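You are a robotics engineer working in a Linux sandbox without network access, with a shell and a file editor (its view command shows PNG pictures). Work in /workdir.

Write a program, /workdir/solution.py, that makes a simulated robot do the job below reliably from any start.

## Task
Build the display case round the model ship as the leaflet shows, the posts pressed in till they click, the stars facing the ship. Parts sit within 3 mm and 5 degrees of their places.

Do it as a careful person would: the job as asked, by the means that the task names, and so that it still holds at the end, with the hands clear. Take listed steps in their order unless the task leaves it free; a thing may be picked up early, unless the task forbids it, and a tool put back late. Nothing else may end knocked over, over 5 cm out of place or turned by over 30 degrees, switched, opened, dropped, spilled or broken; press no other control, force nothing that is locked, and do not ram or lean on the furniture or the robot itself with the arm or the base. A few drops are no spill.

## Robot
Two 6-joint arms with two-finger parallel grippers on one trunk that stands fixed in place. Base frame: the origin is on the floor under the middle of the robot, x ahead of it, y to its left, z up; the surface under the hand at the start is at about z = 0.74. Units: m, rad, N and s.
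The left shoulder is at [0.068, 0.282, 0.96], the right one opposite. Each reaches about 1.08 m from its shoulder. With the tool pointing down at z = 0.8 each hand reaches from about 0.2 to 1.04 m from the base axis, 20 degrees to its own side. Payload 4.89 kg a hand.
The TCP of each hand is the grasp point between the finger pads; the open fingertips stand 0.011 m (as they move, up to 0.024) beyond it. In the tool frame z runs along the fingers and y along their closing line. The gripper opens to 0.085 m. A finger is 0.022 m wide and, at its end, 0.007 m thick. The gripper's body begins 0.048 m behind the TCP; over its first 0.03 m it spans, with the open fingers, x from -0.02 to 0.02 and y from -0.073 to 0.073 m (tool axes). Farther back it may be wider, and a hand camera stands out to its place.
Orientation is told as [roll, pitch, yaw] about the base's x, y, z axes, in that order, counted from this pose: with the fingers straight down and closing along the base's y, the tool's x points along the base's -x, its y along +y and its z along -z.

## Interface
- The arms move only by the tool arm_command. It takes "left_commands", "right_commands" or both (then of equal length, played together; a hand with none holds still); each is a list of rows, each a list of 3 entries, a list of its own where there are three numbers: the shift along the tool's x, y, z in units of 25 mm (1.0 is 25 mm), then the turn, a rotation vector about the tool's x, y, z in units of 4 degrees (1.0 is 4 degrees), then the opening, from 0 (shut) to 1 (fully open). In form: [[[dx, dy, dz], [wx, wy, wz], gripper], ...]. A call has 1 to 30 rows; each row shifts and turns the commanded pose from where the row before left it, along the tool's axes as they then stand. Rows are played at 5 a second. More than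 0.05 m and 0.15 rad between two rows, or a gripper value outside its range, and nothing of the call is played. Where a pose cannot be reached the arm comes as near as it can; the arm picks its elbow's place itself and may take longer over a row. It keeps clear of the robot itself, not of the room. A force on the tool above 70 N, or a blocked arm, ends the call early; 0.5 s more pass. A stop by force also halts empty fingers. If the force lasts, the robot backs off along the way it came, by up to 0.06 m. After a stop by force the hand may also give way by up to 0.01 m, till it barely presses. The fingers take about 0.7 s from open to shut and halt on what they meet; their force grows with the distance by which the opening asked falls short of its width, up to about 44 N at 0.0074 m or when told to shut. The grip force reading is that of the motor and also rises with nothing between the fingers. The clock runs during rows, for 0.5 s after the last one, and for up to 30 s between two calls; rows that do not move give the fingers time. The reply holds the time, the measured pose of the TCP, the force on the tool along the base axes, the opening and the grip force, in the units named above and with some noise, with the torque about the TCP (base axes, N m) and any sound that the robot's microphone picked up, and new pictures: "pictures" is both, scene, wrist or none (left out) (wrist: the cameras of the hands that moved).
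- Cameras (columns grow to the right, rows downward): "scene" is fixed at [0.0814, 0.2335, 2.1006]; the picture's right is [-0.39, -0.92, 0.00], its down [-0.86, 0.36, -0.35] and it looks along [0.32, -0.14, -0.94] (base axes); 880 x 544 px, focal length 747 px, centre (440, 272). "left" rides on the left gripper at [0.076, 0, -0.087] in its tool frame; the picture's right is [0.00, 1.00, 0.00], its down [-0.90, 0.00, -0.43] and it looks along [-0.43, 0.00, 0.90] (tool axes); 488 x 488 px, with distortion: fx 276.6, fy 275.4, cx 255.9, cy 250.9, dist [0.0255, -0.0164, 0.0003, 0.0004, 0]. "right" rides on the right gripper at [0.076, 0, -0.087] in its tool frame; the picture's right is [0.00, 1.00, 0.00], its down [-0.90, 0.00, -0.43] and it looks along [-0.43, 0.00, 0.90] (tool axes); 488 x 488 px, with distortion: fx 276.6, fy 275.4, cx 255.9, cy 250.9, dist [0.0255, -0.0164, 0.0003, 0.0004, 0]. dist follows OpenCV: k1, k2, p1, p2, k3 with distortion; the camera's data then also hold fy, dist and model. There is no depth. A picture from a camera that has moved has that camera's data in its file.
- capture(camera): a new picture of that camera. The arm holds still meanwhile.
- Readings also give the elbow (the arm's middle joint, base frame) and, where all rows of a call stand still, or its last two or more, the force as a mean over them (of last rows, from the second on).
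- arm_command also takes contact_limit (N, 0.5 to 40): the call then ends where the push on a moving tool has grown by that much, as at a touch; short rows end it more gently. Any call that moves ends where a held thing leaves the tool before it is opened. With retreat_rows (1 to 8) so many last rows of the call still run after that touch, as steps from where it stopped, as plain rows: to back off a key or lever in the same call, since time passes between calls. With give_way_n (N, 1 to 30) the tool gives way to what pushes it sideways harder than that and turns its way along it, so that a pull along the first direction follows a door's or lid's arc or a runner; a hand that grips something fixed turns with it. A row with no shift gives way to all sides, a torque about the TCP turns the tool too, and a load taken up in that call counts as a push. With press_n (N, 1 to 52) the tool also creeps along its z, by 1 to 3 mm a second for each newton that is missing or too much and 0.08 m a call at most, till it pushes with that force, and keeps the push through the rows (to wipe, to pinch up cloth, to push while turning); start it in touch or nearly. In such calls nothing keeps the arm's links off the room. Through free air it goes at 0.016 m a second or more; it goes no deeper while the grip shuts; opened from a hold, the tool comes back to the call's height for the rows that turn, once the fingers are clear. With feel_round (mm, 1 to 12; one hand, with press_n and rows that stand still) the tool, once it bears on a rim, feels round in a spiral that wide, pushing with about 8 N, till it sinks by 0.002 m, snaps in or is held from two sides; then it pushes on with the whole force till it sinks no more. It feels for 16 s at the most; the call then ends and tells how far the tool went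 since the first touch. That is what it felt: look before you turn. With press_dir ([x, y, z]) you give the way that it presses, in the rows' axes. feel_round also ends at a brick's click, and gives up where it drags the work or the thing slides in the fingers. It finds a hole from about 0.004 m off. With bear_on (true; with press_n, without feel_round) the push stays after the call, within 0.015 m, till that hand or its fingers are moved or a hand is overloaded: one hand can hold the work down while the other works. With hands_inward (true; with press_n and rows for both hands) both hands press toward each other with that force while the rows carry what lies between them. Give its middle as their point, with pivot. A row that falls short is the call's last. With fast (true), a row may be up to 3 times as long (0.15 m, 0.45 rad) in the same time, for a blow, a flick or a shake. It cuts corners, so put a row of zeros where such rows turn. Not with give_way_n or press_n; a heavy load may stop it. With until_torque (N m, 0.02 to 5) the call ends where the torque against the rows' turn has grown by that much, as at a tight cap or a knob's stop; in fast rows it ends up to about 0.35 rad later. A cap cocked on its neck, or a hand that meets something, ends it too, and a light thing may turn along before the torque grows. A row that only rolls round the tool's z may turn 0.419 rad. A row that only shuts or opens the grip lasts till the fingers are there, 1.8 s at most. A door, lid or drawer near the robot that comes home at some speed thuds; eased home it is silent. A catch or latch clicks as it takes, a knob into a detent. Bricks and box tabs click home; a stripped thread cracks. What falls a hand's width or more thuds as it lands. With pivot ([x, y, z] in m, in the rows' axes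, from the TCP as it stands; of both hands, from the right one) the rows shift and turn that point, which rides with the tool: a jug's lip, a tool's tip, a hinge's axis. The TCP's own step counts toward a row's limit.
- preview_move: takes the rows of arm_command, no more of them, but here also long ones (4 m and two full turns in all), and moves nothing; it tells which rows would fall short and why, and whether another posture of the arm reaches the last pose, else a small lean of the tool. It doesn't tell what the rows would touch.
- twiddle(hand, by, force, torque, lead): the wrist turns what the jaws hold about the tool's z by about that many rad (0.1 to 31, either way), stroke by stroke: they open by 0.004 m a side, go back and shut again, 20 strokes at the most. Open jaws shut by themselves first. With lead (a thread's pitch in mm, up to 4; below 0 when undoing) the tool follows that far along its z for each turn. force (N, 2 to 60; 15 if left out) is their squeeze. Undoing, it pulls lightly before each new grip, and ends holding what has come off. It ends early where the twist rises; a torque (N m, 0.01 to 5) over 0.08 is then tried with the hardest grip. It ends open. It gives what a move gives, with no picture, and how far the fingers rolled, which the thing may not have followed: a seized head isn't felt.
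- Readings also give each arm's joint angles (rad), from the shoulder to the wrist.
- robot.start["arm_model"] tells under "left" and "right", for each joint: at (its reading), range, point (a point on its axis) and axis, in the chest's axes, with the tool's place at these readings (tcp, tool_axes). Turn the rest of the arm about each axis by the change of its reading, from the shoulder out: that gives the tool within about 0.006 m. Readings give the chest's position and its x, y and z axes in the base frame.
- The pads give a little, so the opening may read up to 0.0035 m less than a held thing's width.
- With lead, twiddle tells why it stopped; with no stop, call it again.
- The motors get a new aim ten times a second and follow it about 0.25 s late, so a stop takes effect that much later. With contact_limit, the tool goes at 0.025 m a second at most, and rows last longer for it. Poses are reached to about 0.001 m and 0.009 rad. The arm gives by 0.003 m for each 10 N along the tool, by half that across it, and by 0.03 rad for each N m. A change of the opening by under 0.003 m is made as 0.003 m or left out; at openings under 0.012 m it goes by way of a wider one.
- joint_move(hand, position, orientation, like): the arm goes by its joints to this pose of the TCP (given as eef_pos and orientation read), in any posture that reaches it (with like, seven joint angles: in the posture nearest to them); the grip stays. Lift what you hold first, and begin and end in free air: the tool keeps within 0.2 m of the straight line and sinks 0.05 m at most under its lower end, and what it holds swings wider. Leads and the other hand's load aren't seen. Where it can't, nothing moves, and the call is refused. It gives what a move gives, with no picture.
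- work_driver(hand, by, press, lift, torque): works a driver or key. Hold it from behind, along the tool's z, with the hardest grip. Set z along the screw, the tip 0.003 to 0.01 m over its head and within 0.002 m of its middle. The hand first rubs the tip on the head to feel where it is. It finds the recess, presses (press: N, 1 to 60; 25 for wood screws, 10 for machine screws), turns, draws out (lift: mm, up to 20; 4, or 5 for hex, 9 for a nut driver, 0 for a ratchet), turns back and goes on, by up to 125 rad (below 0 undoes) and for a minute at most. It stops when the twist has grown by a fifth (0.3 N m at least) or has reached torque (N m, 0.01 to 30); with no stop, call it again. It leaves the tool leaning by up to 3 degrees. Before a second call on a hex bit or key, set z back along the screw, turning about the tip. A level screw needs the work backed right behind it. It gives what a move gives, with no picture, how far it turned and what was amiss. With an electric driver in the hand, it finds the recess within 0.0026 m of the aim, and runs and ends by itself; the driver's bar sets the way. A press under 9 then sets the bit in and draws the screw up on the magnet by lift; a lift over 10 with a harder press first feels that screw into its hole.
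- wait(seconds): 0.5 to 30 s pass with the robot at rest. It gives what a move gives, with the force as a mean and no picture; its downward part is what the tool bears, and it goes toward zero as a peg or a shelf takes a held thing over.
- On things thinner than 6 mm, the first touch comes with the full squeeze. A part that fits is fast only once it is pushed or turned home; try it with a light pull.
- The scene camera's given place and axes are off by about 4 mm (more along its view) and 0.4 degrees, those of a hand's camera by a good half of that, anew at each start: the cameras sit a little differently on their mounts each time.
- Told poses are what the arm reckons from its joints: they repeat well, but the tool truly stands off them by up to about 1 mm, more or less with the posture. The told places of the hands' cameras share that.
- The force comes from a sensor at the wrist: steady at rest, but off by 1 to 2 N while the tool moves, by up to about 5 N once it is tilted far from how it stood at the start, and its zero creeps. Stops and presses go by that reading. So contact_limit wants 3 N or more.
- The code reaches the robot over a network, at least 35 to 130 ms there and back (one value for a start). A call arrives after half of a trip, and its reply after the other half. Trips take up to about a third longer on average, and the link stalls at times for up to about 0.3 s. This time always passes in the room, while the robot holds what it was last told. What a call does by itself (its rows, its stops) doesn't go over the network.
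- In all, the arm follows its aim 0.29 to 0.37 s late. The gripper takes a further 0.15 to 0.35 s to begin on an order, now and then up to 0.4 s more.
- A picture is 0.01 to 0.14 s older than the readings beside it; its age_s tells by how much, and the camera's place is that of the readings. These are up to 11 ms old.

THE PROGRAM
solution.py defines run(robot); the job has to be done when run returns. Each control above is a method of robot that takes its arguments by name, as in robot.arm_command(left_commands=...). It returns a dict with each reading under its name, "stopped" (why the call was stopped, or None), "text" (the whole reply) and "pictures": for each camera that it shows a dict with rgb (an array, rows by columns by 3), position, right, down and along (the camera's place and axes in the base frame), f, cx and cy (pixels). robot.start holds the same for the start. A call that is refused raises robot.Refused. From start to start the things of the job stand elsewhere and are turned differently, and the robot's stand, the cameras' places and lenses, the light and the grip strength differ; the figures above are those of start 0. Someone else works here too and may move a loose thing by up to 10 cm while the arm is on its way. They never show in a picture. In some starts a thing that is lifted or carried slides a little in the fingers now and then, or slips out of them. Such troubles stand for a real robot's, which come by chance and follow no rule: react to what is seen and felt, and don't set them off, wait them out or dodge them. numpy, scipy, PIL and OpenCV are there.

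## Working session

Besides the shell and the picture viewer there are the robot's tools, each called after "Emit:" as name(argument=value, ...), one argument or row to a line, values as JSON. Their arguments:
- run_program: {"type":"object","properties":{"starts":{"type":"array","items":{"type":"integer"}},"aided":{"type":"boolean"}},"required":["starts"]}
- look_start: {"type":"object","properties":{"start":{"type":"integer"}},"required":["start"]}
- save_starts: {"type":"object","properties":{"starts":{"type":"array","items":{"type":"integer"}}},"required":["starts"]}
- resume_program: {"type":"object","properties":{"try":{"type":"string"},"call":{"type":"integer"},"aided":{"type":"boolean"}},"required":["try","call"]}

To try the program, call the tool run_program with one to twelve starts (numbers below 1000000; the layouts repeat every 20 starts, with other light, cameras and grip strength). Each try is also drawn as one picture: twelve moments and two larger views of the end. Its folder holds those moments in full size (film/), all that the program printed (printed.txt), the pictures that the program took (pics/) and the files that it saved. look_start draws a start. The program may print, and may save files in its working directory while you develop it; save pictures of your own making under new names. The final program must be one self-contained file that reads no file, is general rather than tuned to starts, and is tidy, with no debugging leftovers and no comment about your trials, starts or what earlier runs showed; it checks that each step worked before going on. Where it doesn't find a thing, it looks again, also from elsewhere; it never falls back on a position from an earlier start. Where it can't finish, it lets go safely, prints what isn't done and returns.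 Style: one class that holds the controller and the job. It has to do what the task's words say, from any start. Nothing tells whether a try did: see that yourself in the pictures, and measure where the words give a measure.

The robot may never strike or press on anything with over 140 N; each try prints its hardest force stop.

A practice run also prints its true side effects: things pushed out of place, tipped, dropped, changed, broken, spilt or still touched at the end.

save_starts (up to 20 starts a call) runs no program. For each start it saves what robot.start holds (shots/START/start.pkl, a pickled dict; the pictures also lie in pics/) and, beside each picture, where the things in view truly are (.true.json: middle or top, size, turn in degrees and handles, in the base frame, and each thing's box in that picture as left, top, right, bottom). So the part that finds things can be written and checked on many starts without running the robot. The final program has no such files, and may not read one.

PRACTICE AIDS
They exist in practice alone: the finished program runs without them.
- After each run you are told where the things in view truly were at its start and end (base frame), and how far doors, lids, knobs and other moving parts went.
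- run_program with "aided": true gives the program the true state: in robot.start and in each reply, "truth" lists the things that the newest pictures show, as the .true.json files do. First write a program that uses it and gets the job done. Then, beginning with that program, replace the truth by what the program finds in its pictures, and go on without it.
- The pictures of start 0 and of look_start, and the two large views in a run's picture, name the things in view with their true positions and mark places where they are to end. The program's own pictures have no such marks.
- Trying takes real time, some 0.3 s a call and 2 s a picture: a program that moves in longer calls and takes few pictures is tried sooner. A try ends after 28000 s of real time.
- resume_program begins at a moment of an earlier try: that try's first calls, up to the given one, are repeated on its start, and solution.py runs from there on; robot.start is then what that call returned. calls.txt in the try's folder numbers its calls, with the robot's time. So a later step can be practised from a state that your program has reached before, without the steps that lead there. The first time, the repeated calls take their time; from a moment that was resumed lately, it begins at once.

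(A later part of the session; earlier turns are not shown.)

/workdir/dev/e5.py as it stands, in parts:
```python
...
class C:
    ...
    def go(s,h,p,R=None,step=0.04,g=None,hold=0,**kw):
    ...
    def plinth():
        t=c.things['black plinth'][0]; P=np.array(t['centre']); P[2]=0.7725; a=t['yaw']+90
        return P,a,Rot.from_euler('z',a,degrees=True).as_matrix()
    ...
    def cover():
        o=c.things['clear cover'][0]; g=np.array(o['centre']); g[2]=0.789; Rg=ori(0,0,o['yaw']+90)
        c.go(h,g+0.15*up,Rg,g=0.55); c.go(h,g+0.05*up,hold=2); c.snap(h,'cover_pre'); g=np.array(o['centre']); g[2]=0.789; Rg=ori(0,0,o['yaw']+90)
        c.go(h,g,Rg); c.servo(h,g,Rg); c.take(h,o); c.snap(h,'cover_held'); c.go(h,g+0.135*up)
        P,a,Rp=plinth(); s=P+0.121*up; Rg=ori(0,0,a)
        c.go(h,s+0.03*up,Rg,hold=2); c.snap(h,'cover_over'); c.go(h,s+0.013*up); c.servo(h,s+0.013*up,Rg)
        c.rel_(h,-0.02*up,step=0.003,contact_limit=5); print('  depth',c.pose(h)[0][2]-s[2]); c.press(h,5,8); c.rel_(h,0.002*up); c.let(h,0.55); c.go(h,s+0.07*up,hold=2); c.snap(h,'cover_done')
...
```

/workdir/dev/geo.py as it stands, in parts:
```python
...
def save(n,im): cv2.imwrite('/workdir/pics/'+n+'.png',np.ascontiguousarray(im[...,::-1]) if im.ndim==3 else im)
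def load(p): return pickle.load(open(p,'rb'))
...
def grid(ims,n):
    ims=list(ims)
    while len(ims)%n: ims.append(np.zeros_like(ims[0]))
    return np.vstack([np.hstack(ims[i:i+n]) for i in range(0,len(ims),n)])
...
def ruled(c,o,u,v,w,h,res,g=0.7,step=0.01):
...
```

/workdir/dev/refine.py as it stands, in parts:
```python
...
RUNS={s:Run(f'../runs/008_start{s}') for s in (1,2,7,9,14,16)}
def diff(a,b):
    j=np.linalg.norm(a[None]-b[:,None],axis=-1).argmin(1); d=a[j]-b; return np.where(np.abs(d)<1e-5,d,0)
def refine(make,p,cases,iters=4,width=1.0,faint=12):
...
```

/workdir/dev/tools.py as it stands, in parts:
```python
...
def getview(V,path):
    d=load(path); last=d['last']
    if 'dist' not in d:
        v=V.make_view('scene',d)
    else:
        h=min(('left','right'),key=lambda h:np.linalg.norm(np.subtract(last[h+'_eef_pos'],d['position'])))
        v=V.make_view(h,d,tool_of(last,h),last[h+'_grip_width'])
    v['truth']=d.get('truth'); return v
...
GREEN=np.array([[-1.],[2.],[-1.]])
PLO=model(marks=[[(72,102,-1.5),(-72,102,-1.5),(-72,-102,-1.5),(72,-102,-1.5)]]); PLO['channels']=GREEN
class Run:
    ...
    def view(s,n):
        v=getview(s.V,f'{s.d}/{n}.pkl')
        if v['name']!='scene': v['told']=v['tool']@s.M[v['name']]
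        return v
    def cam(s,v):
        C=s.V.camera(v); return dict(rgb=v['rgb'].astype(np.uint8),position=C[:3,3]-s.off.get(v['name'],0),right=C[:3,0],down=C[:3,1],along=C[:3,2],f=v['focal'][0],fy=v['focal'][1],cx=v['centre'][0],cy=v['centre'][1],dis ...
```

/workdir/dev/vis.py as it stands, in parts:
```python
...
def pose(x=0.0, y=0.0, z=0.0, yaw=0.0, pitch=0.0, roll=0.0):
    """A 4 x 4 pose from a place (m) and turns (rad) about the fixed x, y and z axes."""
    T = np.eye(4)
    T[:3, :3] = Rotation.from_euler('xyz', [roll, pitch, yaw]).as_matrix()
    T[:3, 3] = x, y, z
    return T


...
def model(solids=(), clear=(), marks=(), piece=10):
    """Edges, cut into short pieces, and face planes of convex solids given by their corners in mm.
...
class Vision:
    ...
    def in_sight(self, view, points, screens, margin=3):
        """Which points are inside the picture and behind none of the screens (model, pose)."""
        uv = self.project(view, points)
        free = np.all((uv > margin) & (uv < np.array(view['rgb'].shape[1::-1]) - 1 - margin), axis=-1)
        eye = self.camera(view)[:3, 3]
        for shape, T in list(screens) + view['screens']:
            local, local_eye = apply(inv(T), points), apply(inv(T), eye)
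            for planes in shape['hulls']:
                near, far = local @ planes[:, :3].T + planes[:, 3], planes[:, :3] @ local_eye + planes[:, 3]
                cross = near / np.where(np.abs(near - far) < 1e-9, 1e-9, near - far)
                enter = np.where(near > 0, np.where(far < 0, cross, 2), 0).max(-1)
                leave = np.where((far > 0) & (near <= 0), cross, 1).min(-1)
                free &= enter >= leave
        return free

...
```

View /workdir/pics/a.png

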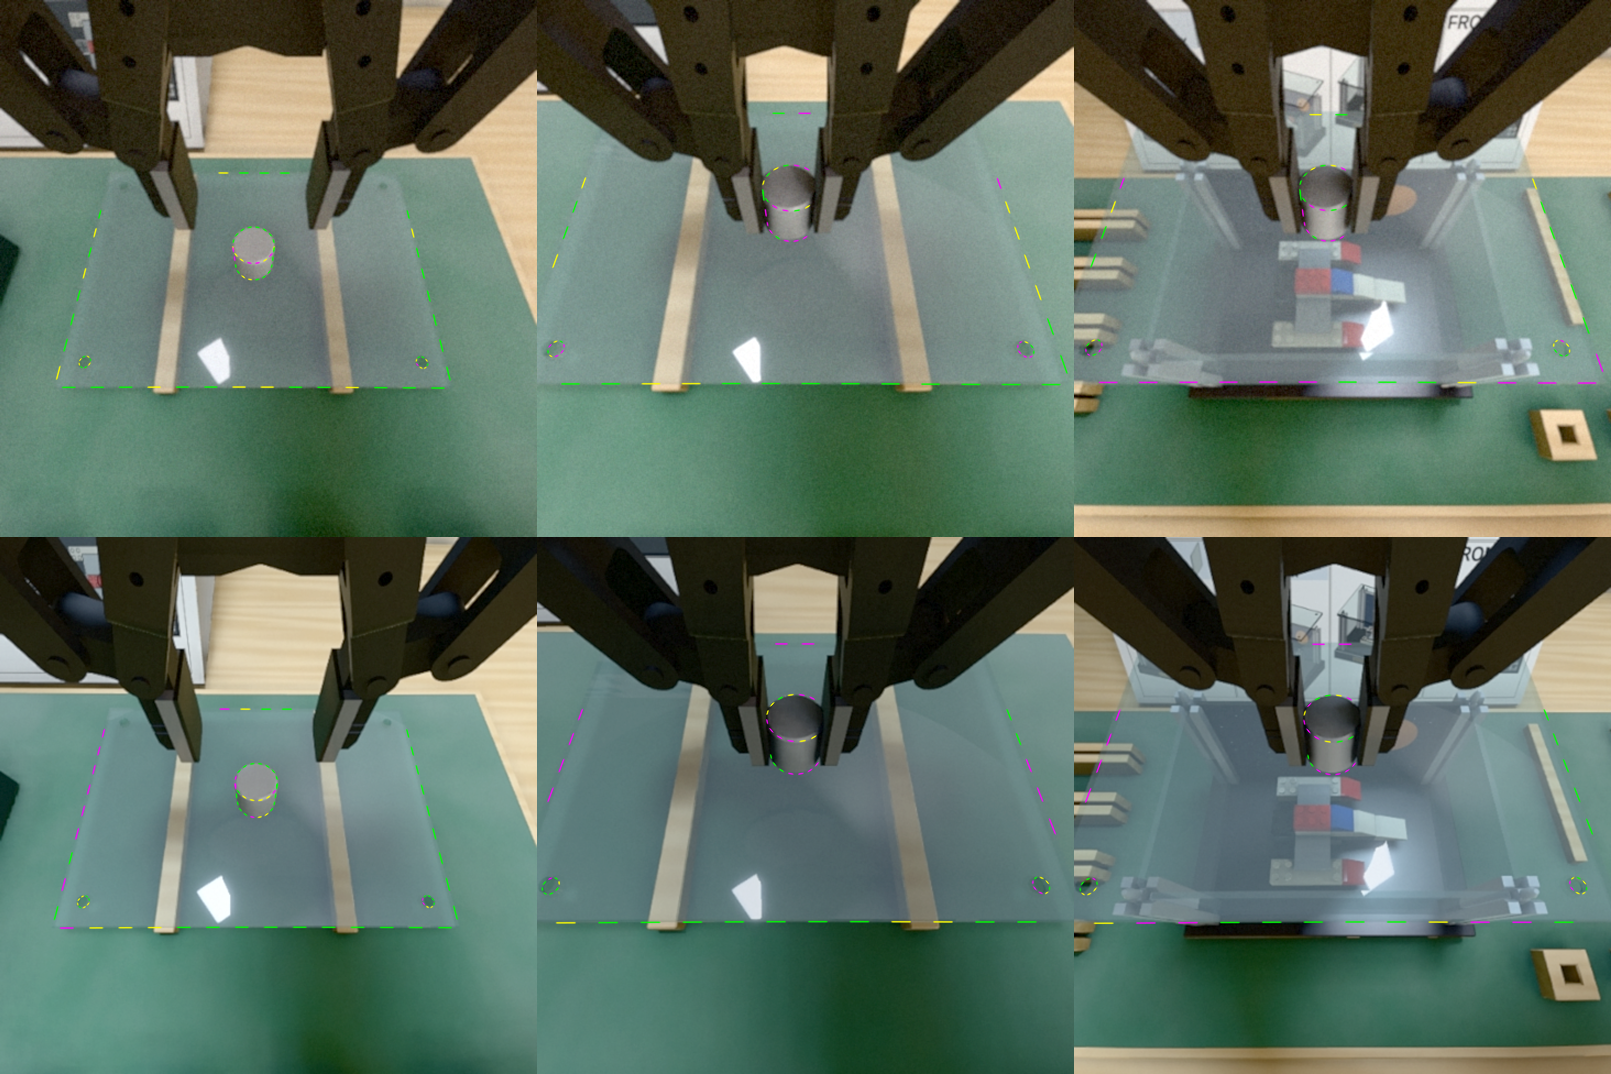

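```bash
cd /workdir/dev && cat > t5.py <<'EOF'
from refine import *
import geo
def mat(a,b): return model(marks=[[(a,b,0),(-a,b,0),(-a,-b,0),(a,-b,0)]],piece=21)
def rails(a,y,w,h): return model([box(50-a,50+a,-250+s*y-w,-250+s*y+w,0,h) for s in (1,-1)],piece=21)
cm=[];cr=[]
for s,r in RUNS.items():
    V=r.V;b=r.board
    cm.append((V,[r.view(n) for n in ('cal_right0','post_pre1','post_pre3','cover_pre','cal_right1','cal_right2')],pose(*(b+r.off['right'])),(.3,.3,0,0,0,0),[]))
    cr.append((V,[r.view(n) for n in ('cover_pre','cover_done','post_pre1')],pose(*(b+r.off['right'])),(.3,.3,0,0,0,0),[]))
refine(mat,dict(a=144,b=414),cm,width=2.5); refine(rails,dict(a=70,y=45,w=4,h=10),cr,width=2.5)
ims=[]
for s,n in ((16,'ship_hi0'),(9,'panel_over0'),(1,'ship_hi0')):
    r=RUNS[s]; v=r.view(n); ims.append(geo.ruled(r.cam(v),[0.75,0.55,0.74],(0,-1,0),(-1,0,0),0.2,0.3,0.0005,step=0.02))
d=geo.load('../runs/008_start9/scene0.pkl'); ims.append(geo.ruled(d,[0.75,0.55,0.74],(0,-1,0),(-1,0,0),0.2,0.3,0.0005,step=0.02))
save('a',grid(ims,4))
EOF
python t5.py 2>&1 | tail -25
```

```text
q 0.96 res 0.25 {'a': 143.86, 'b': 413.92}
q 0.95 res 0.21 {'a': 143.84, 'b': 413.87}
q 0.95 res 0.20 {'a': 143.84, 'b': 413.85}
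q 0.95 res 0.20 {'a': 143.84, 'b': 413.83}
  sd [0.01 0.06]
q 0.62 res 0.77 {'a': 70.04, 'y': 45.21, 'w': 4.58, 'h': 9.76}
q 0.86 res 0.37 {'a': 70.06, 'y': 45.21, 'w': 4.8, 'h': 9.61}
q 0.93 res 0.27 {'a': 70.08, 'y': 45.2, 'w': 4.88, 'h': 9.57}
q 0.93 res 0.26 {'a': 70.08, 'y': 45.19, 'w': 4.89, 'h': 9.57}
  sd [0.04 0.02 0.01 0.04]
```

```bash
cd /workdir/dev && python -c "
from geo import *
ims=[]
for s in range(20):
    d=load(f'../shots/{s}/start.pkl')['pictures']['scene']; ims.append(cv2.resize(d['rgb'],(352,218),interpolation=cv2.INTER_AREA))
save('b',grid(ims,5))"
```

```text
(no output)
```

View /workdir/pics/a.png

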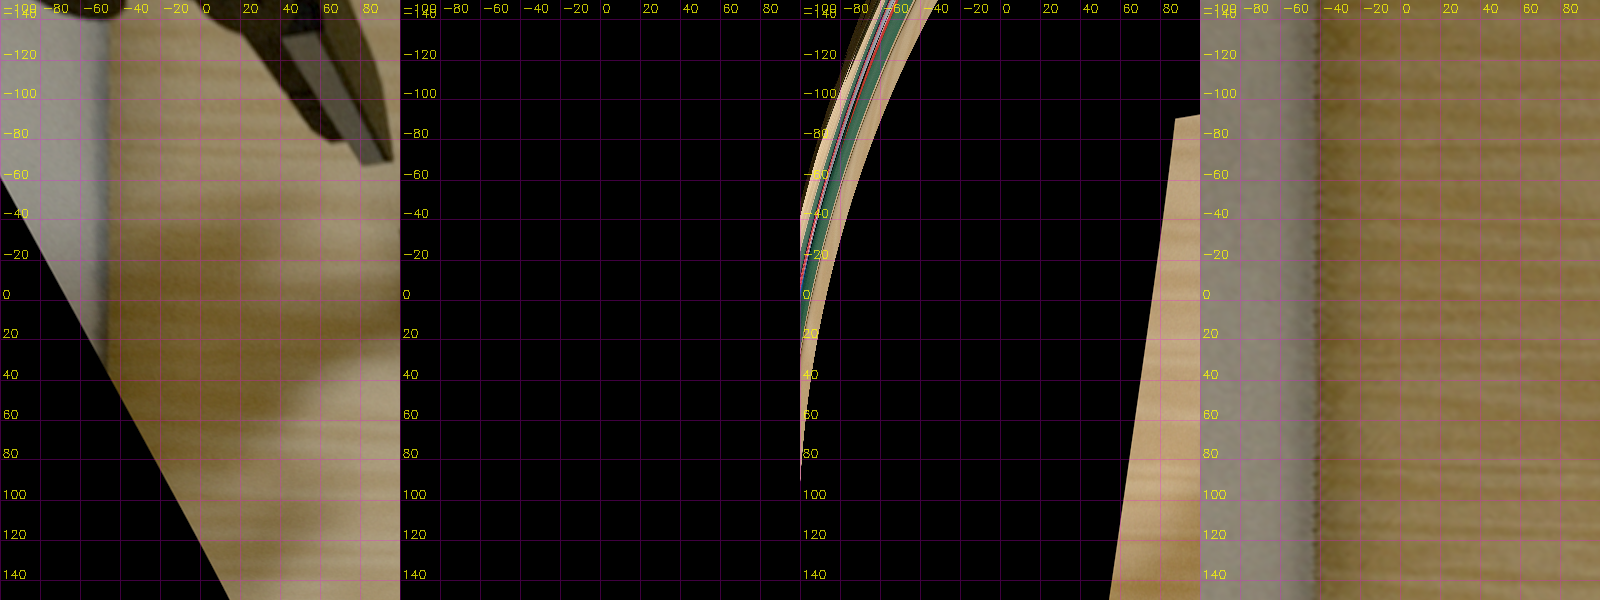

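View /workdir/pics/b.png

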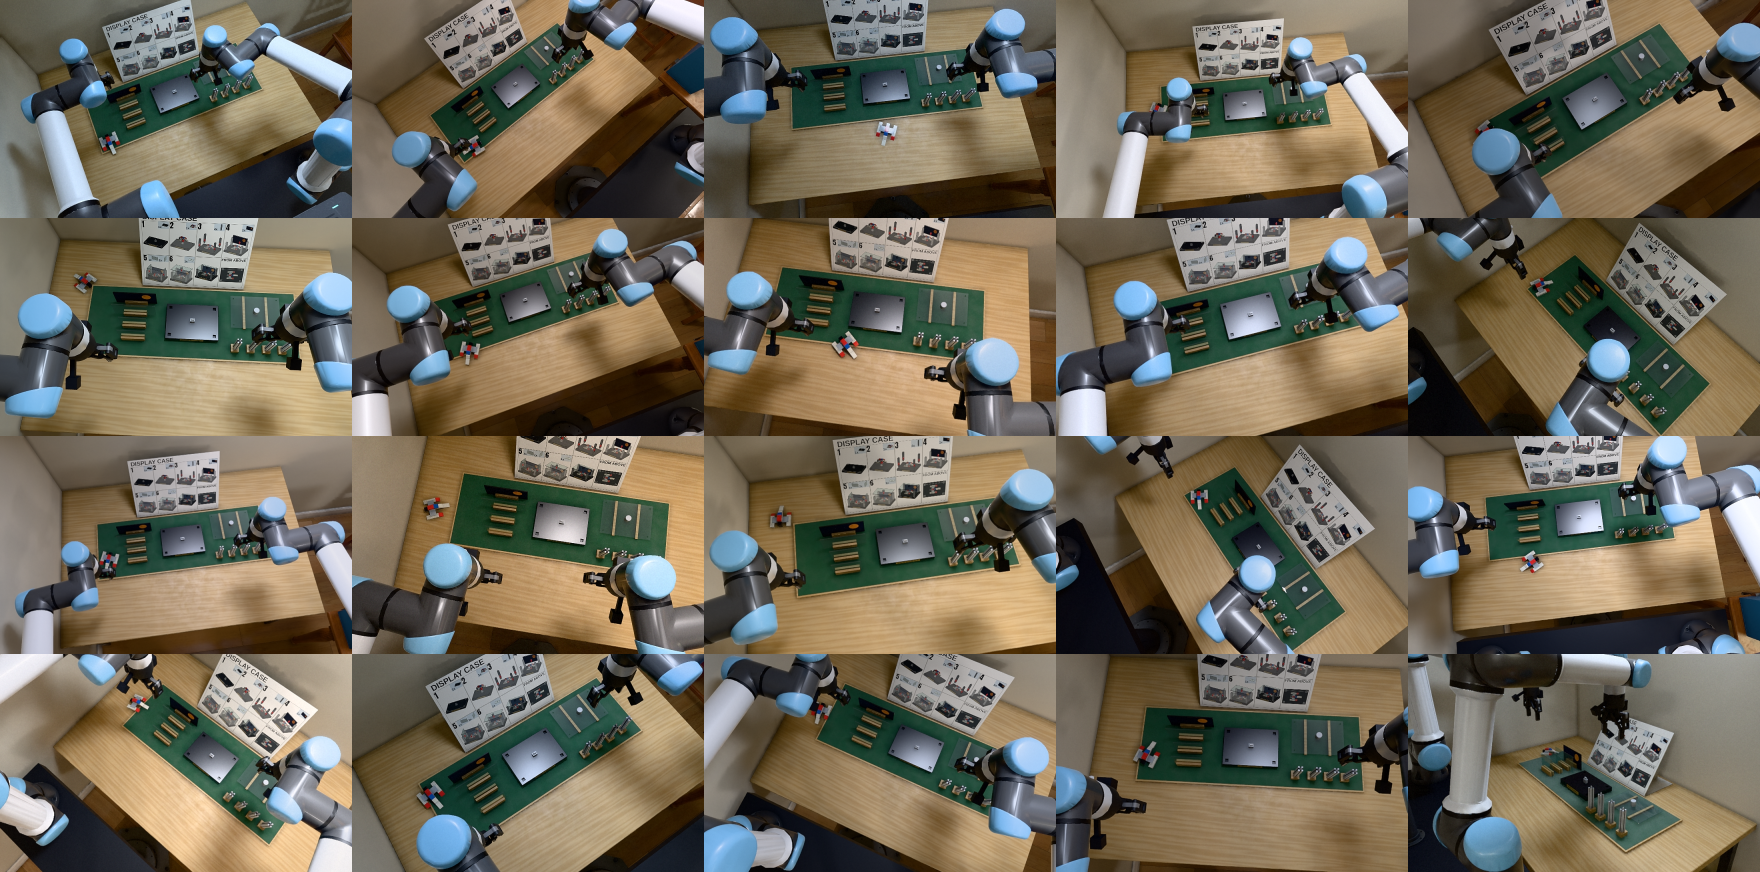

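```bash
mkdir -p /workdir/dev/src && cd /workdir/dev/src && cat > 10_head.py <<'EOF'
"""Builds the display case round the model ship: ship, posts, starry panel, clear panels, cover.

Things are found by laying edge models of them over the pictures. Each hand first fits its camera to its own
finger pads and to the plinth. Every part is looked at before it is taken and again over its place, is lowered
by touch, and is checked once it is let go. Poses are 4 x 4 matrices in m; the models are drawn in mm.
"""
import functools
import itertools

import cv2
import numpy as np
from numpy.linalg import inv, norm
from scipy.optimize import linear_sum_assignment
from scipy.spatial import ConvexHull
from scipy.spatial.transform import Rotation

MM, DEG = 0.001, np.pi / 180
HANDS = ('left', 'right')
DOWN = np.diag([-1.0, 1.0, -1.0, 1.0])  # the tool with its fingers down and its camera toward the robot
STILL = [0.0, 0.0, 0.0]
TABLE = 0.74  # rough height; the hands measure it
HALF_WIDTH = 0.6  # the table stands in a corner: the arms stay within its width
LINK_RADIUS = 0.065
FULL_OPENING = 0.085
GIVE = 0.53 * MM  # how far the arm's aim sinks under the tool for each newton of push
GREENNESS = np.array([[-1.0], [2.0], [-1.0]])


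def pose(x=0.0, y=0.0, z=0.0, yaw=0.0, pitch=0.0, roll=0.0):
    T = np.eye(4)
    T[:3, :3] = Rotation.from_euler('xyz', [roll, pitch, yaw]).as_matrix()
    T[:3, 3] = x, y, z
    return T


def step(twist):
    """The pose that a shift and a rotation vector make."""
    T = np.eye(4)
    T[:3, :3] = cv2.Rodrigues(np.array(twist[3:], float))[0]
    T[:3, 3] = twist[:3]
    return T


def twist_of(T):
    return np.r_[T[:3, 3], Rotation.from_matrix(T[:3, :3]).as_rotvec()]


def apply(T, points):
    return np.asarray(points) @ T[:3, :3].T + T[:3, 3]


def shifted(T, x=0.0, y=0.0, z=0.0):
    """The pose moved along the base's axes."""
    T = T.copy()
    T[:3, 3] += x, y, z
    return T


def at_height(T, z):
    return shifted(T, z=z - T[2, 3])


def yaw_of(T):
    return np.arctan2(T[1, 0], T[0, 0])


def lean_and_yaw(tool):
    """A tool's attitude as a level rotation vector (its lean) after a turn about the vertical."""
    x, y, z, w = Rotation.from_matrix((tool @ DOWN)[:3, :3]).as_quat()
    yaw = 2 * np.arctan2(z * np.copysign(1, w), abs(w))
    return twist_of(tool @ DOWN @ pose(yaw=-yaw))[3:], yaw


def blend(a, b, share):
    """A tool pose between two others; it never turns through the back, where the wrist ends."""
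    (lean_a, yaw_a), (lean_b, yaw_b) = lean_and_yaw(a), lean_and_yaw(b)
    place, lean = a[:3, 3] + share * (b - a)[:3, 3], lean_a + share * (lean_b - lean_a)
    return step(np.r_[place, lean]) @ pose(yaw=yaw_a + share * (yaw_b - yaw_a)) @ DOWN


def line(corners, stride, turn):
    """Tool poses along straight legs, at most stride (m) and turn (rad) apart; the first corner is left out."""
    poses = []
    for a, b in zip(corners, corners[1:]):
        (lean_a, yaw_a), (lean_b, yaw_b) = lean_and_yaw(a), lean_and_yaw(b)
        angle = abs(yaw_b - yaw_a) + norm(lean_b - lean_a)
        count = int(np.ceil(max(norm((b - a)[:3, 3]) / stride, angle / turn, 1e-6)))
        poses += [blend(a, b, (k + 1) / count) for k in range(count)]
    return poses


def box(x0, x1, y0, y1, z0, z1):
    return [(x, y, z) for x in (x0, x1) for y in (y0, y1) for z in (z0, z1)]


def prism(outline, y0, y1):
    return [(x, y, z) for x, z in outline for y in (y0, y1)]


def slope(x0, x1, y0, y1, z0):
    return prism([(x0, z0), (x0, z0 + 1.7), (x1, z0 + 9.6), (x1, z0)], y0, y1)


def ring(x, y, z, radius, count):
    return [(x + radius * np.cos(a), y + radius * np.sin(a), z) for a in np.arange(count) * 2 * np.pi / count]


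def oblong(half_x, half_y, z):
    return [(half_x * a, half_y * b, z) for a, b in ((1, 1), (-1, 1), (-1, -1), (1, -1))]


def model(solids=(), clear=(), marks=(), piece=10, faint=12.0, channels=np.eye(3)):
    """Face planes and short edge pieces of convex solids, each given by its corners in mm.

    Clear solids hide nothing and show all their edges; marks are mere outlines. An edge counts as seen
    where the picture, mixed by channels, changes across it by about faint or more.
    """
    hulls, edges = [], []
    for corners, opaque in [(c, True) for c in solids] + [(c, False) for c in clear]:
        corners = np.unique(np.array(corners, float), axis=0)
        planes = np.unique(ConvexHull(corners).equations.round(5) + 0.0, axis=0)
        hulls.append(planes * [1, 1, 1, MM])
        on = np.abs(corners @ planes[:, :3].T + planes[:, 3]) < 0.02
        for i, j in itertools.combinations(range(len(planes)), 2):
            ends = corners[on[:, i] & on[:, j]]
            if len(ends) == 2:
                edges.append((*ends, planes[i, :3] * opaque, planes[j, :3] * opaque))
    for outline in marks:
        outline = np.array(outline, float)
        edges += [(a, b, np.zeros(3), np.zeros(3)) for a, b in zip(outline, np.roll(outline, 1, 0))]
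    pieces = []
    for a, b, n1, n2 in edges:
        count = int(np.ceil(norm(b - a) / piece))
        pieces += [((a + (b - a) * (k + 0.5) / count) * MM, (b - a) / count / 2 * MM, n1, n2) for k in range(count)]
    mid, half, n1, n2 = np.array(pieces).transpose(1, 0, 2)
    points = np.unique(np.r_[mid - half, mid + half].round(6), axis=0)
    return dict(hulls=hulls, opaque=hulls[:len(solids)], mid=mid, half=half, n1=n1, n2=n2, points=points,
                low=points.min(0), high=points.max(0), channels=channels / faint)


def fingertips(width):
    """How far the fingertips stand beyond the TCP at an opening, in m."""
    return (23.5 - 12.5 * min(max(width, 0) / FULL_OPENING, 1) ** 2.5) * MM


@functools.lru_cache(None)
def gripper_model(width_mm, whole):
    """Fingers, links and palm in the tool frame; whole adds the camera and the wrist."""
    half, tip = width_mm / 2, fingertips(width_mm * MM) / MM
    solids = [box(-22, 22, -45, 45, -100, -46)]
    for s in (1, -1):
        solids.append(box(-11, 11, s * half, s * (half + 7), tip - 38, tip))
        solids.append(box(-8, 8, s * half, s * (half + 11), tip - 8, tip - 8)
                      + box(-12, 12, s * half, s * (half + 14), tip - 32, tip - 32))
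        solids.append(box(-20, 20, s * half, s * (half + 24), tip - 33, tip - 33)
                      + box(-20, 20, s * min(half, 20), s * (50 + 0.6 * half), -75, -75))
    if whole:
        solids += [box(-60, 102, -38, 38, -125, -70), box(-50, 50, -50, 50, -250, -100)]
    return model(solids, piece=14)


CORNERS = ((1, 1), (-1, 1), (1, -1), (-1, -1))
RACKS = [pose(x * MM, 225 * MM) for x in (-75, -25, 25, 75)]
HOLDERS = [pose(-100 * MM, y * MM, 16 * MM) for y in (-165, -225, -285, -345)]
RAILS = pose(50 * MM, -250 * MM, 10 * MM)

PADS = model(marks=[[(11, s * y, z) for y, z in ((44.1, -26.7), (49.2, -26.7), (49.2, 7.2), (44.1, 7.2))]
                    for s in (1, -1)], piece=6, faint=6)
BOARD = model([box(x + s * 2.1, x + s * 10, 185, 265, 0, 23.5) for x in (-75, -25, 25, 75) for s in (1, -1)]
              + [box(-115, -85, y - 15, y + 15, 0, 16) for y in (-165, -225, -285, -345)]
              + [box(-20, 120, y - 5, y + 5, 0, 9.6) for y in (-205, -295)], marks=[oblong(144, 414, 0)], piece=15)
SURROUNDS = model([box(-500, 500, -700, 700, -60, -9), box(-150, 150, -420, 420, -9, 0),
                   prism([(157, -9), (298, 256), (352, -9)], -212, 212)], piece=40)
PLINTH = model([box(-72, 72, -102, 102, -24, 0), box(-6, 6, -9, 9, 0, 18), box(-2.5, 2.5, -6, 6, 18, 27)])
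PLINTH_RIM = model(marks=[oblong(72, 102, -1.5)], faint=6, channels=GREENNESS)
SHIP = model([slope(-56.3, -32.3, -8, 8, 0), box(-32.3, 39.7, -8, 8, 0, 9.6), slope(-32.3, -16.3, -8, 8, 9.6),
              box(-16.3, 23.7, -8, 8, 9.6, 19.2), box(23.7, 39.7, -8, 8, 9.6, 19.2),
              slope(-16.3, -0.3, -8, 8, 19.2), box(-0.3, 23.7, -8, 8, 19.2, 28.8)]
             + [slope(-24.3, -8.3, s * 24, s * 40, 0) for s in (1, -1)]
             + [box(-8.3, 39.7, s * 24, s * 40, 0, 9.6) for s in (1, -1)]
             + [box(-0.3, 23.7, s * 8, s * 32, 9.6, 12.8) for s in (1, -1)], piece=8)
SHIP_COLOURS = {'red': [(12, 0, 29), (-15, 32, 7), (-15, -32, 7)], 'blue': [(-8, 0, 25)],
                'white': [(-44, 0, 6), (-25, 0, 15), (32, 33, 10), (32, -33, 10)]}
POST = model([box(a * 1.6, a * 8, b * 1.6, b * 8, 0, 87.7) + box(a * 3.3, a * 8, b * 3.3, b * 8, 91, 91)
              for a, b in CORNERS] + [box(-3, 3, -3, 3, 0, 88), box(-5, 5, -5, 5, -12, 0),
                                      box(-1.8, 1.8, -1.8, 1.8, 88, 95) + [(0, 0, 100)]])
STARRY_PANEL = model([box(-1.5, 1.5, -82, 82, 0, 90)], piece=15, faint=6)
LONG_PANEL = model(clear=[box(-1.5, 1.5, -82, 82, 0, 90)], piece=15, faint=4)
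SHORT_PANEL = model(clear=[box(-1.5, 1.5, -52, 52, 0, 90)], piece=15, faint=4)
COVER = model([ring(0, 0, 4, 11.1, 16) + ring(0, 0, 25.3, 11.1, 16)], [box(-68, 68, -98, 98, 0, 3)],
              [ring(56 * a, 86 * b, 3, 2.9, 8) for a, b in CORNERS], piece=15, faint=4)

# Per kind: the tool's pose on the part, the part's width there, the opening to come with, how deep the part
# goes into its place, and how far over that place it may stop and still count as having gone in.
KINDS = {
    'ship': dict(grasp=pose(z=38.5 * MM) @ DOWN, width=0.016, opening=0.038, depth=0.009, slack=0.003),
    'post': dict(grasp=pose(z=81 * MM) @ DOWN, width=0.016, opening=0.038, depth=0.012, slack=0.005),
    'panel': dict(grasp=pose(z=86 * MM, yaw=-90 * DEG) @ DOWN, width=0.003, opening=0.023, depth=0.1, slack=0.025),
    'cover': dict(grasp=pose(z=30 * MM) @ DOWN, width=0.022, opening=0.047, depth=0.01, slack=0.004),
}


def part(kind, shape, hand, x, y, z=0.0, yaw=0.0):
    return dict(KINDS[kind], kind=kind, shape=shape, hand=hand, place=pose(x * MM, y * MM, z * MM, yaw * DEG))


# The parts in the leaflet's order, with their places on the plinth (x to the back, y to the left).
PARTS = {
    'ship': part('ship', SHIP, 'left', 0, 0, 18, yaw=90),
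    'back left post': part('post', POST, 'left', 56, 86),
    'front left post': part('post', POST, 'right', -56, 86),
    'back right post': part('post', POST, 'right', 56, -86),
    'front right post': part('post', POST, 'right', -56, -86),
    'starry panel': part('panel', STARRY_PANEL, 'left', 56, 0),
    'right panel': part('panel', SHORT_PANEL, 'left', 0, -86, yaw=90),
    'left panel': part('panel', SHORT_PANEL, 'left', 0, 86, yaw=90),
    'front panel': part('panel', LONG_PANEL, 'left', -56, 0),
    'cover': part('cover', COVER, 'right', 0, 0, 91),
}
POSTS = [name for name in PARTS if PARTS[name]['kind'] == 'post']
PANELS = [name for name in PARTS if PARTS[name]['kind'] == 'panel']
SHAPES = dict({name: p['shape'] for name, p in PARTS.items()}, board=BOARD, plinth=PLINTH)
PARKED = {'left': pose(0.42, 0.33, 1.03) @ DOWN, 'right': pose(0.42, -0.36, 1.03) @ DOWN}


class CaseBuilder:
    """Drives the two arms and does the job. A step that fails raises RuntimeError and is tried again."""

    def __init__(self, robot):
        self.robot = robot
        self.reading = robot.start
        self.aim = {hand: self.tool(hand) for hand in HANDS}
        self.opening = dict.fromkeys(HANDS, FULL_OPENING)
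        self.mount = {name: inv(self.carrier(name)) @ self.told_camera(picture)
                      for name, picture in robot.start['pictures'].items()}
        self.hand = 'left'  # the hand at work; the other one is parked
        self.held = None  # name of the part in that hand
        self.grasp = None  # that part's pose in the tool frame
        self.at = {}  # poses of the things found, but for the held one
        self.done = []
        self.clicked = False
        self.random = np.random.default_rng(0)

EOF
cat > 20_see.py <<'EOF'
    # ----- Pictures and model fitting -----

    @staticmethod
    def told_camera(picture):
        T = np.eye(4)
        T[:3, :3] = Rotation.from_matrix(np.c_[picture['right'], picture['down'], picture['along']]).as_matrix()
        T[:3, 3] = picture['position']
        return T

    def carrier(self, camera):
        return self.tool(camera) if camera in HANDS else np.eye(4)

    def view_of(self, camera, picture):
        view = dict(camera=camera, carrier=self.carrier(camera), rgb=picture['rgb'].astype(np.float32), screens=[],
                    focal=np.array([picture['f'], picture.get('fy', picture['f'])]),
                    centre=np.array([picture['cx'], picture['cy']]), dist=np.array(picture.get('dist', np.zeros(5))))
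        if camera in HANDS:
            view['screens'].append((gripper_model(round(self.width(camera) / MM), False), view['carrier']))
        return view

    def look(self, camera=None):
        """A picture from the working hand once it has come to rest, or from another camera."""
        if camera:
            return self.view_of(camera, self.robot.capture(camera=camera)['pictures'][camera])
        self.command(self.rest(2), pictures='wrist')
        return self.view_of(self.hand, self.reading['pictures'].get(self.hand)
                            or self.robot.capture(camera=self.hand)['pictures'][self.hand])

    def camera(self, view):
        return view['carrier'] @ self.mount[view['camera']]

    @staticmethod
    def pixels(view, local):
        depth = np.maximum(local[..., 2], 0.005)
        x, y = np.clip(local[..., 0] / depth, -1.5, 1.5), np.clip(local[..., 1] / depth, -1.5, 1.5)
        k1, k2, p1, p2, k3 = view['dist']
        r2 = x * x + y * y
        gain = 1 + r2 * (k1 + r2 * (k2 + r2 * k3))
        bent = np.stack([x * gain + 2 * p1 * x * y + p2 * (r2 + 2 * x * x),
                         y * gain + p1 * (r2 + 2 * y * y) + 2 * p2 * x * y], -1)
        return bent * view['focal'] + view['centre']

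    def project(self, view, points):
        return self.pixels(view, apply(inv(self.camera(view)), points))

    def sample(self, view, image, points):
        """The values of an image made from the view at points of the room; zero outside it."""
        uv = np.rint(self.project(view, points)).astype(int) + 1
        padded = np.pad(image, [(1, 1), (1, 1)] + [(0, 0)] * (image.ndim - 2))
        return padded[np.clip(uv[..., 1], 0, len(padded) - 1), np.clip(uv[..., 0], 0, padded.shape[1] - 1)]

    def in_sight(self, view, points, screens=()):
        """Which points are inside the picture and behind none of the screens (model, pose)."""
        uv = self.project(view, points)
        free = np.all((uv > 3) & (uv < np.array(view['rgb'].shape[1::-1]) - 4), axis=-1)
        eye = self.camera(view)[:3, 3]
        for shape, T in [*view['screens'], *screens]:
            local, local_eye = apply(inv(T), points[free]), apply(inv(T), eye)
            open_way = np.ones(len(local), bool)
            for planes in shape['opaque']:
                near, far = planes[:, :3] @ local.T + planes[:, 3:], planes[:, :3] @ local_eye[:, None] + planes[:, 3:]
                cross = near / np.where(near == far, 1e-9, near - far)
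                enter = np.where(near > 0, np.where(far < 0, cross, 2), 0).max(0)
                leave = np.where((far > 0) & (near <= 0), cross, 1).min(0)
                open_way &= enter >= leave
            free[free] = open_way
        return free

    def edges(self, view, shape, T, screens, pivot, reach):
        """A model's visible edge pieces: how sharply the picture changes across each, within reach pixels,
        and how far each moves in the picture as the model moves about the pivot or the camera on its mount."""
        camera = self.camera(view)
        to_eye = apply(inv(T), camera[:3, 3]) - shape['mid']
        to_eye /= norm(to_eye, axis=1, keepdims=True)
        n1, n2 = shape['n1'], shape['n2']
        face1, face2 = (to_eye * n1).sum(1) >= 0, (to_eye * n2).sum(1) >= 0
        keep = np.where((n1 * n2).sum(1) > 0.85, face1 != face2, face1 | face2)
        probe = shape['mid'] + 0.15 * MM * (n1 + n2) + 0.5 * MM * to_eye
        probes = apply(T, probe[keep] + np.array([0.8, 0, -0.8])[:, None, None] * shape['half'][keep])
        keep[keep] = self.in_sight(view, probes, [(shape, T), *screens]).all(0)
        local = apply(inv(camera) @ T, shape['mid'][keep])
        along = shape['half'][keep] @ (inv(camera) @ T)[:3, :3].T
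        tangent = (self.pixels(view, local + along) - self.pixels(view, local - along)) / 2
        length = norm(tangent, axis=1)
        local, tangent, length = (a[length > 0.8] for a in (local, tangent, length))
        if not len(local):
            return None
        uv, normal = self.pixels(view, local), tangent[:, ::-1] * [1, -1] / length[:, None]
        grid = (uv[:, None, None] + np.linspace(-0.8, 0.8, 7)[:, None, None] * tangent[:, None, None]
                + np.arange(-reach - 1, reach + 1.1, 0.5)[:, None] * normal[:, None, None])
        colour = cv2.remap(view['rgb'], grid.reshape(len(uv), -1, 2).astype(np.float32), None, cv2.INTER_LINEAR,
                           borderMode=cv2.BORDER_REPLICATE).reshape(len(uv), 7, -1, 3).mean(1)
        change = (colour[:, 4:] + colour[:, 3:-1] - colour[:, 1:-3] - colour[:, :-4]) / 2
        pull = np.stack([((self.pixels(view, local + 1e-5 * e) - uv) * normal).sum(1) / 1e-5 for e in np.eye(3)], 1)
        to_pivot = inv(pivot) @ camera
        arm, turned = apply(to_pivot, local), pull @ to_pivot[:3, :3].T
        return dict(sharp=norm(change @ shape['channels'], axis=-1), weight=np.minimum(length / 4, 1),
                    moves=np.c_[turned, np.cross(arm, turned), -pull, -np.cross(local, pull)], uv=uv, tangent=tangent)

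    def gather(self, views, shapes, T, screens, pivot, reach, with_pads=False):
        found = [self.edges(view, shape, T @ within, screens, pivot, reach)
                 for view in views for shape, within in shapes]
        for view in views if with_pads else ():
            pads = self.edges(dict(view, screens=[]), PADS, view['carrier'], [], pivot, reach)
            found.append(dict(pads, moves=pads['moves'] * np.repeat([0, 1], 6)))
        found = [e for e in found if e]
        return {key: np.concatenate([e[key] for e in found]) for key in found[0]} if found else None

    @staticmethod
    def peaks(sharp, width):
        """Offset (pixels) and height of the likeliest edge in each profile."""
        left, here, right = sharp[:, :-2], sharp[:, 1:-1], sharp[:, 2:]
        offset = (np.arange(here.shape[1]) - here.shape[1] // 2
                  + 0.5 * (right - left) / np.maximum(2 * here - left - right, 1e-6)) / 2
        merit = np.where((here >= left) & (here > right), np.sqrt(here) * np.exp(-0.5 * (offset / width) ** 2), 0)
        best = np.arange(len(sharp)), merit.argmax(1)
        return np.where(merit[best] > 0, offset[best], 9), np.where(merit[best] > 0, here[best], 0)

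    def support(self, shapes, T, views, screens):
        """The share of a model's visible edges that the pictures bear out."""
        e = self.gather(views, shapes, T, screens, T, 12)
        if e is None:
            return 0.0
        miss, height = self.peaks(e['sharp'], 1.0)
        grain = np.quantile(e['sharp'], 0.25)
        return e['weight'] @ ((np.abs(miss) < 1.1) & (height > max(0.5, 2.8 * grain))) / (e['weight'].sum() + 2)

    def fit(self, shapes, guess, views, spread, screens=(), pivot=None, mount_spread=(0,) * 6):
        """Moves a group of models [(model, pose in the group)] till their edges lie on those of the pictures.

        spread tells how far the guess may be off, in mm along and degrees about the pivot's axes; with
        mount_spread the camera's mount is fitted too. Returns the pose and its support.
        """
        sigma = np.r_[spread, mount_spread] * np.tile(np.repeat([MM, DEG], 3), 2)
        offset = np.eye(4) if pivot is None else inv(guess) @ pivot
        T, state = guess, np.zeros(12)
        for scales, width in (((1, 0.5, 0.25, 0.1), 0), ((0.5, 0.2, 0.08), 0), ((), 1.5), ((), 1), ((), 0.7), ((), 0.7)):
            e = self.gather(views, shapes, T, screens, T @ offset, 24 if scales else 4, any(mount_spread))
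            if e is None:
                return guess, 0.0
            moves, change = e['moves'] * sigma, np.zeros(12)
            merit = e['sharp'] / (e['sharp'] + 1) * e['weight'][:, None] / e['weight'].sum()
            for scale in scales:
                trials = change + np.r_[np.zeros((1, 12)), self.random.normal(0, scale, (500, 12))] * (sigma > 0)
                columns = np.clip(np.rint(2 * trials @ moves.T + 48), 0, 96).astype(int)
                score = merit[np.arange(len(merit)), columns].sum(1) - 0.004 * ((state + trials) ** 2).sum(1)
                change = trials[score.argmax()]
            if width:
                miss, height = self.peaks(e['sharp'], width)
                trust = 2 * e['weight'] * height ** 2 / (height ** 2 + 1)
                for _ in range(5):
                    w = trust / (1 + ((miss - moves @ change) / (0.6 * width)) ** 2) ** 2
                    change = np.linalg.solve(moves.T * w @ moves + np.eye(12), moves.T @ (w * miss) - state)
            state += change
            T = T @ offset @ step((change * sigma)[:6]) @ inv(offset)
            self.mount[views[0]['camera']] = self.mount[views[0]['camera']] @ step((change * sigma)[6:])
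        return T, self.support(shapes, T, views, screens)

    def things(self, *leave_out):
        """(model, pose) of all that has been found and isn't in the hand."""
        return [(SHAPES[name], T) for name, T in self.at.items() if name not in leave_out]

    def screens(self, *leave_out):
        held = self.held and self.held not in leave_out
        return self.things(*leave_out) + ([(SHAPES[self.held], self.held_pose())] if held else [])

    def fit_thing(self, name, guess, views, spread, pivot=None):
        return self.fit([(SHAPES[name], np.eye(4))], guess, views, spread, self.screens(name), pivot)

EOF
cat > 30_move.py <<'EOF'
    # ----- Arms -----

    def tool(self, hand=None):
        hand = hand or self.hand
        roll, pitch, yaw = self.reading[hand + '_orientation']
        return pose(*self.reading[hand + '_eef_pos'], yaw, pitch, roll) @ DOWN

    def width(self, hand=None):
        return self.reading[(hand or self.hand) + '_grip_width']

    def held_pose(self):
        return self.tool() @ self.grasp

    def rest(self, count):
        return [[STILL, STILL, self.opening[self.hand] / FULL_OPENING]] * count

    def command(self, rows, **options):
        """Plays rows on the working hand; tells whether a touch ended them. Notes clicks and slips."""
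        self.reading = self.robot.arm_command(**{self.hand + '_commands': rows}, **options)
        stopped = self.reading['stopped']
        self.clicked |= any(sound in str(self.reading.get('heard')) for sound in ('snap', 'click'))
        if stopped:
            self.aim[self.hand] = self.tool()
        if self.held and self.width() < PARTS[self.held]['width'] / 2:
            name, self.at[self.held], self.held = self.held, self.held_pose(), None
            self.lost.add(name)
            raise RuntimeError(f'the {name} slipped out of the fingers')
        if stopped and not options.keys() & {'contact_limit', 'press_n'}:
            raise RuntimeError(stopped)
        return bool(stopped)

    def move(self, *corners, stride=0.035, touch=None):
        """Goes through tool poses in straight legs; with touch (N) it stops at a contact and tells so."""
        poses = [self.aim[self.hand]] + line([self.aim[self.hand], *corners], stride, 0.12)
        steps = [twist_of(inv(a) @ b) for a, b in zip(poses, poses[1:])]
        rows = [[(s[:3] / 0.025).tolist(), (s[3:] / (4 * DEG)).tolist(), self.rest(1)[0][2]] for s in steps]
        rows += self.rest(0 if touch else 1)
        for k in range(0, len(rows), 30):
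            if self.command(rows[k:k + 30], **({'contact_limit': touch} if touch else {})):
                return True
        self.aim[self.hand] = corners[-1]
        if norm((self.tool() - corners[-1])[:3, 3]) > 0.008:
            self.aim[self.hand] = self.tool()
            raise RuntimeError('the arm fell short')
        return False

    def settle_on(self, goal, point):
        """Goes to a tool pose and trims it till a point of the tool frame stands where it should."""
        self.move(goal, stride=0.012)
        for _ in range(3):
            miss = apply(goal, point) - apply(self.tool(), point)
            if norm(miss[:2]) < 0.5 * MM:
                break
            self.move(shifted(self.aim[self.hand], *0.7 * miss))

    def rise(self, height, **options):
        return self.move(shifted(self.aim[self.hand], z=height), **options)

    def set_opening(self, width):
        if width != self.opening[self.hand]:
            self.opening[self.hand] = width
            self.command(self.rest(1))

    def press(self, force, rows=4, **options):
        """Pushes down with a force and keeps the push."""
        aim = self.aim[self.hand]
        self.command(self.rest(rows), press_n=force, press_dir=(-self.tool()[2, :3]).tolist(), **options)
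        push = max(self.reading[self.hand + '_wrist_force'][2], 0)
        self.aim[self.hand] = at_height(self.tool() if options else aim, self.tool()[2, 3] - GIVE * push)

    def ease(self):
        """Takes the push off without lifting."""
        self.move(at_height(self.aim[self.hand], self.tool()[2, 3] - 0.7 * MM))

    def chain(self, hand, angles):
        """The joints' points and axes and the tool's pose at some joint angles."""
        arm, T = self.robot.start['arm_model'][hand], np.eye(4)
        T[:3] = np.c_[np.transpose(self.robot.start['chest axes']), self.robot.start['chest position']]
        points, axes = [], []
        for point, axis, angle in zip(np.array(arm['point']), np.array(arm['axis']), angles - np.array(arm['at'])):
            points.append(apply(T, point))
            axes.append(T[:3, :3] @ axis)
            turn = step(np.r_[STILL, axis * angle])
            T = T @ shifted(turn, *point - turn[:3, :3] @ point)
        home = np.eye(4)
        home[:3] = np.c_[np.transpose(arm['tool_axes']), arm['tcp']]
        return np.array(points), np.array(axes), T @ home

    def in_reach(self, hand, corners, check_way=True):
        """Whether the arm can go through tool poses within its joints' ranges and the table's width."""
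        angles = np.array(self.reading[hand + '_joint angles'], float)
        low, high = np.array(self.robot.start['arm_model'][hand]['range']).T
        moving = high > low
        for corner, start in zip(corners, [self.aim[hand], *corners]):
            way = line([start, corner], 0.08, 0.4)
            for T in way:
                for _ in range(8):
                    points, axes, tool = self.chain(hand, angles)
                    miss = np.r_[(T - tool)[:3, 3], twist_of(T @ inv(tool))[3:]]
                    if norm(miss) < 1e-3:
                        break
                    J = np.r_[np.cross(axes, tool[:3, 3] - points).T, axes.T]
                    angles += np.clip(J.T @ np.linalg.solve(J @ J.T + 1e-4 * np.eye(6), miss), -0.4, 0.4)
                if check_way or T is way[-1]:
                    spare = np.minimum(angles - low, high - angles)[moving].min()
                    if norm(miss) > 1e-3 or spare < 0.1 or points[3:, 1].max() > HALF_WIDTH - LINK_RADIUS:
                        return False
        return True

    @staticmethod
    def gap(shape_a, T_a, shape_b, T_b):
        """About how far two models are apart; below zero they overlap."""
        least = 1.0
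        for solid, other, T in ((shape_a, shape_b, inv(T_a) @ T_b), (shape_b, shape_a, inv(T_b) @ T_a)):
            points = apply(T, other['points'])
            points = points[np.all((points > solid['low'] - 0.03) & (points < solid['high'] + 0.03), axis=1)]
            for planes in solid['hulls'] if len(points) else ():
                least = min(least, (planes[:, :3] @ points.T + planes[:, 3:]).max(0).min())
        return least

    def is_clear(self, tools, width, margin, load=(), leave_out=()):
        """Whether the hand at this opening, with a load [(model, pose in the tool)], keeps off all things."""
        obstacles = self.things(*leave_out) + ([(SURROUNDS, self.at['board'])] if 'board' in self.at else [])
        moving = [(gripper_model(round(width / MM), True), np.eye(4)), *load]
        return all(self.gap(shape, tool @ within, *obstacle) > margin
                   for tool in tools for shape, within in moving for obstacle in obstacles)

    def travel(self, goal, detours=((),)):
        """Goes up, across at the lowest height that is clear of all things, and down to the goal.

        detours are lists of places on the board that the way across may lead through.
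        """
        start = self.aim[self.hand]
        width = PARTS[self.held]['width'] if self.held else self.opening[self.hand]
        sag = inv(start) @ shifted(start, z=-0.012)
        load = [(SHAPES[self.held], T @ self.grasp) for T in (np.eye(4), sag)] if self.held else []
        lowest, highest = sorted((start[2, 3], goal[2, 3]))
        for z, via in itertools.product(np.r_[np.arange(lowest, highest, 0.02), np.arange(highest, 1.2, 0.012)], detours):
            places = [start[:3, 3], *(apply(self.at['board'], p) for p in via), goal[:3, 3]]
            covered = np.cumsum(norm(np.diff(places, axis=0)[:, :2], axis=1)) + 1e-9
            across = [at_height(start, z)]
            for place, share in zip(places[1:], covered / covered[-1]):
                T = blend(start, goal, share)
                across.append(at_height(shifted(T, *place - T[:3, 3]), z))
            if not self.held and z < highest:
                continue
            if self.is_clear(line(across, 0.016, 0.15), width, 0.01, load) and self.in_reach(self.hand, across + [goal]):
                self.move(*across, goal)
                return
        raise RuntimeError('no clear way')

    def use(self, hand):
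        if hand != self.hand:
            self.travel(PARKED[self.hand])
            self.hand = hand

EOF
```

```text
(no output)
```

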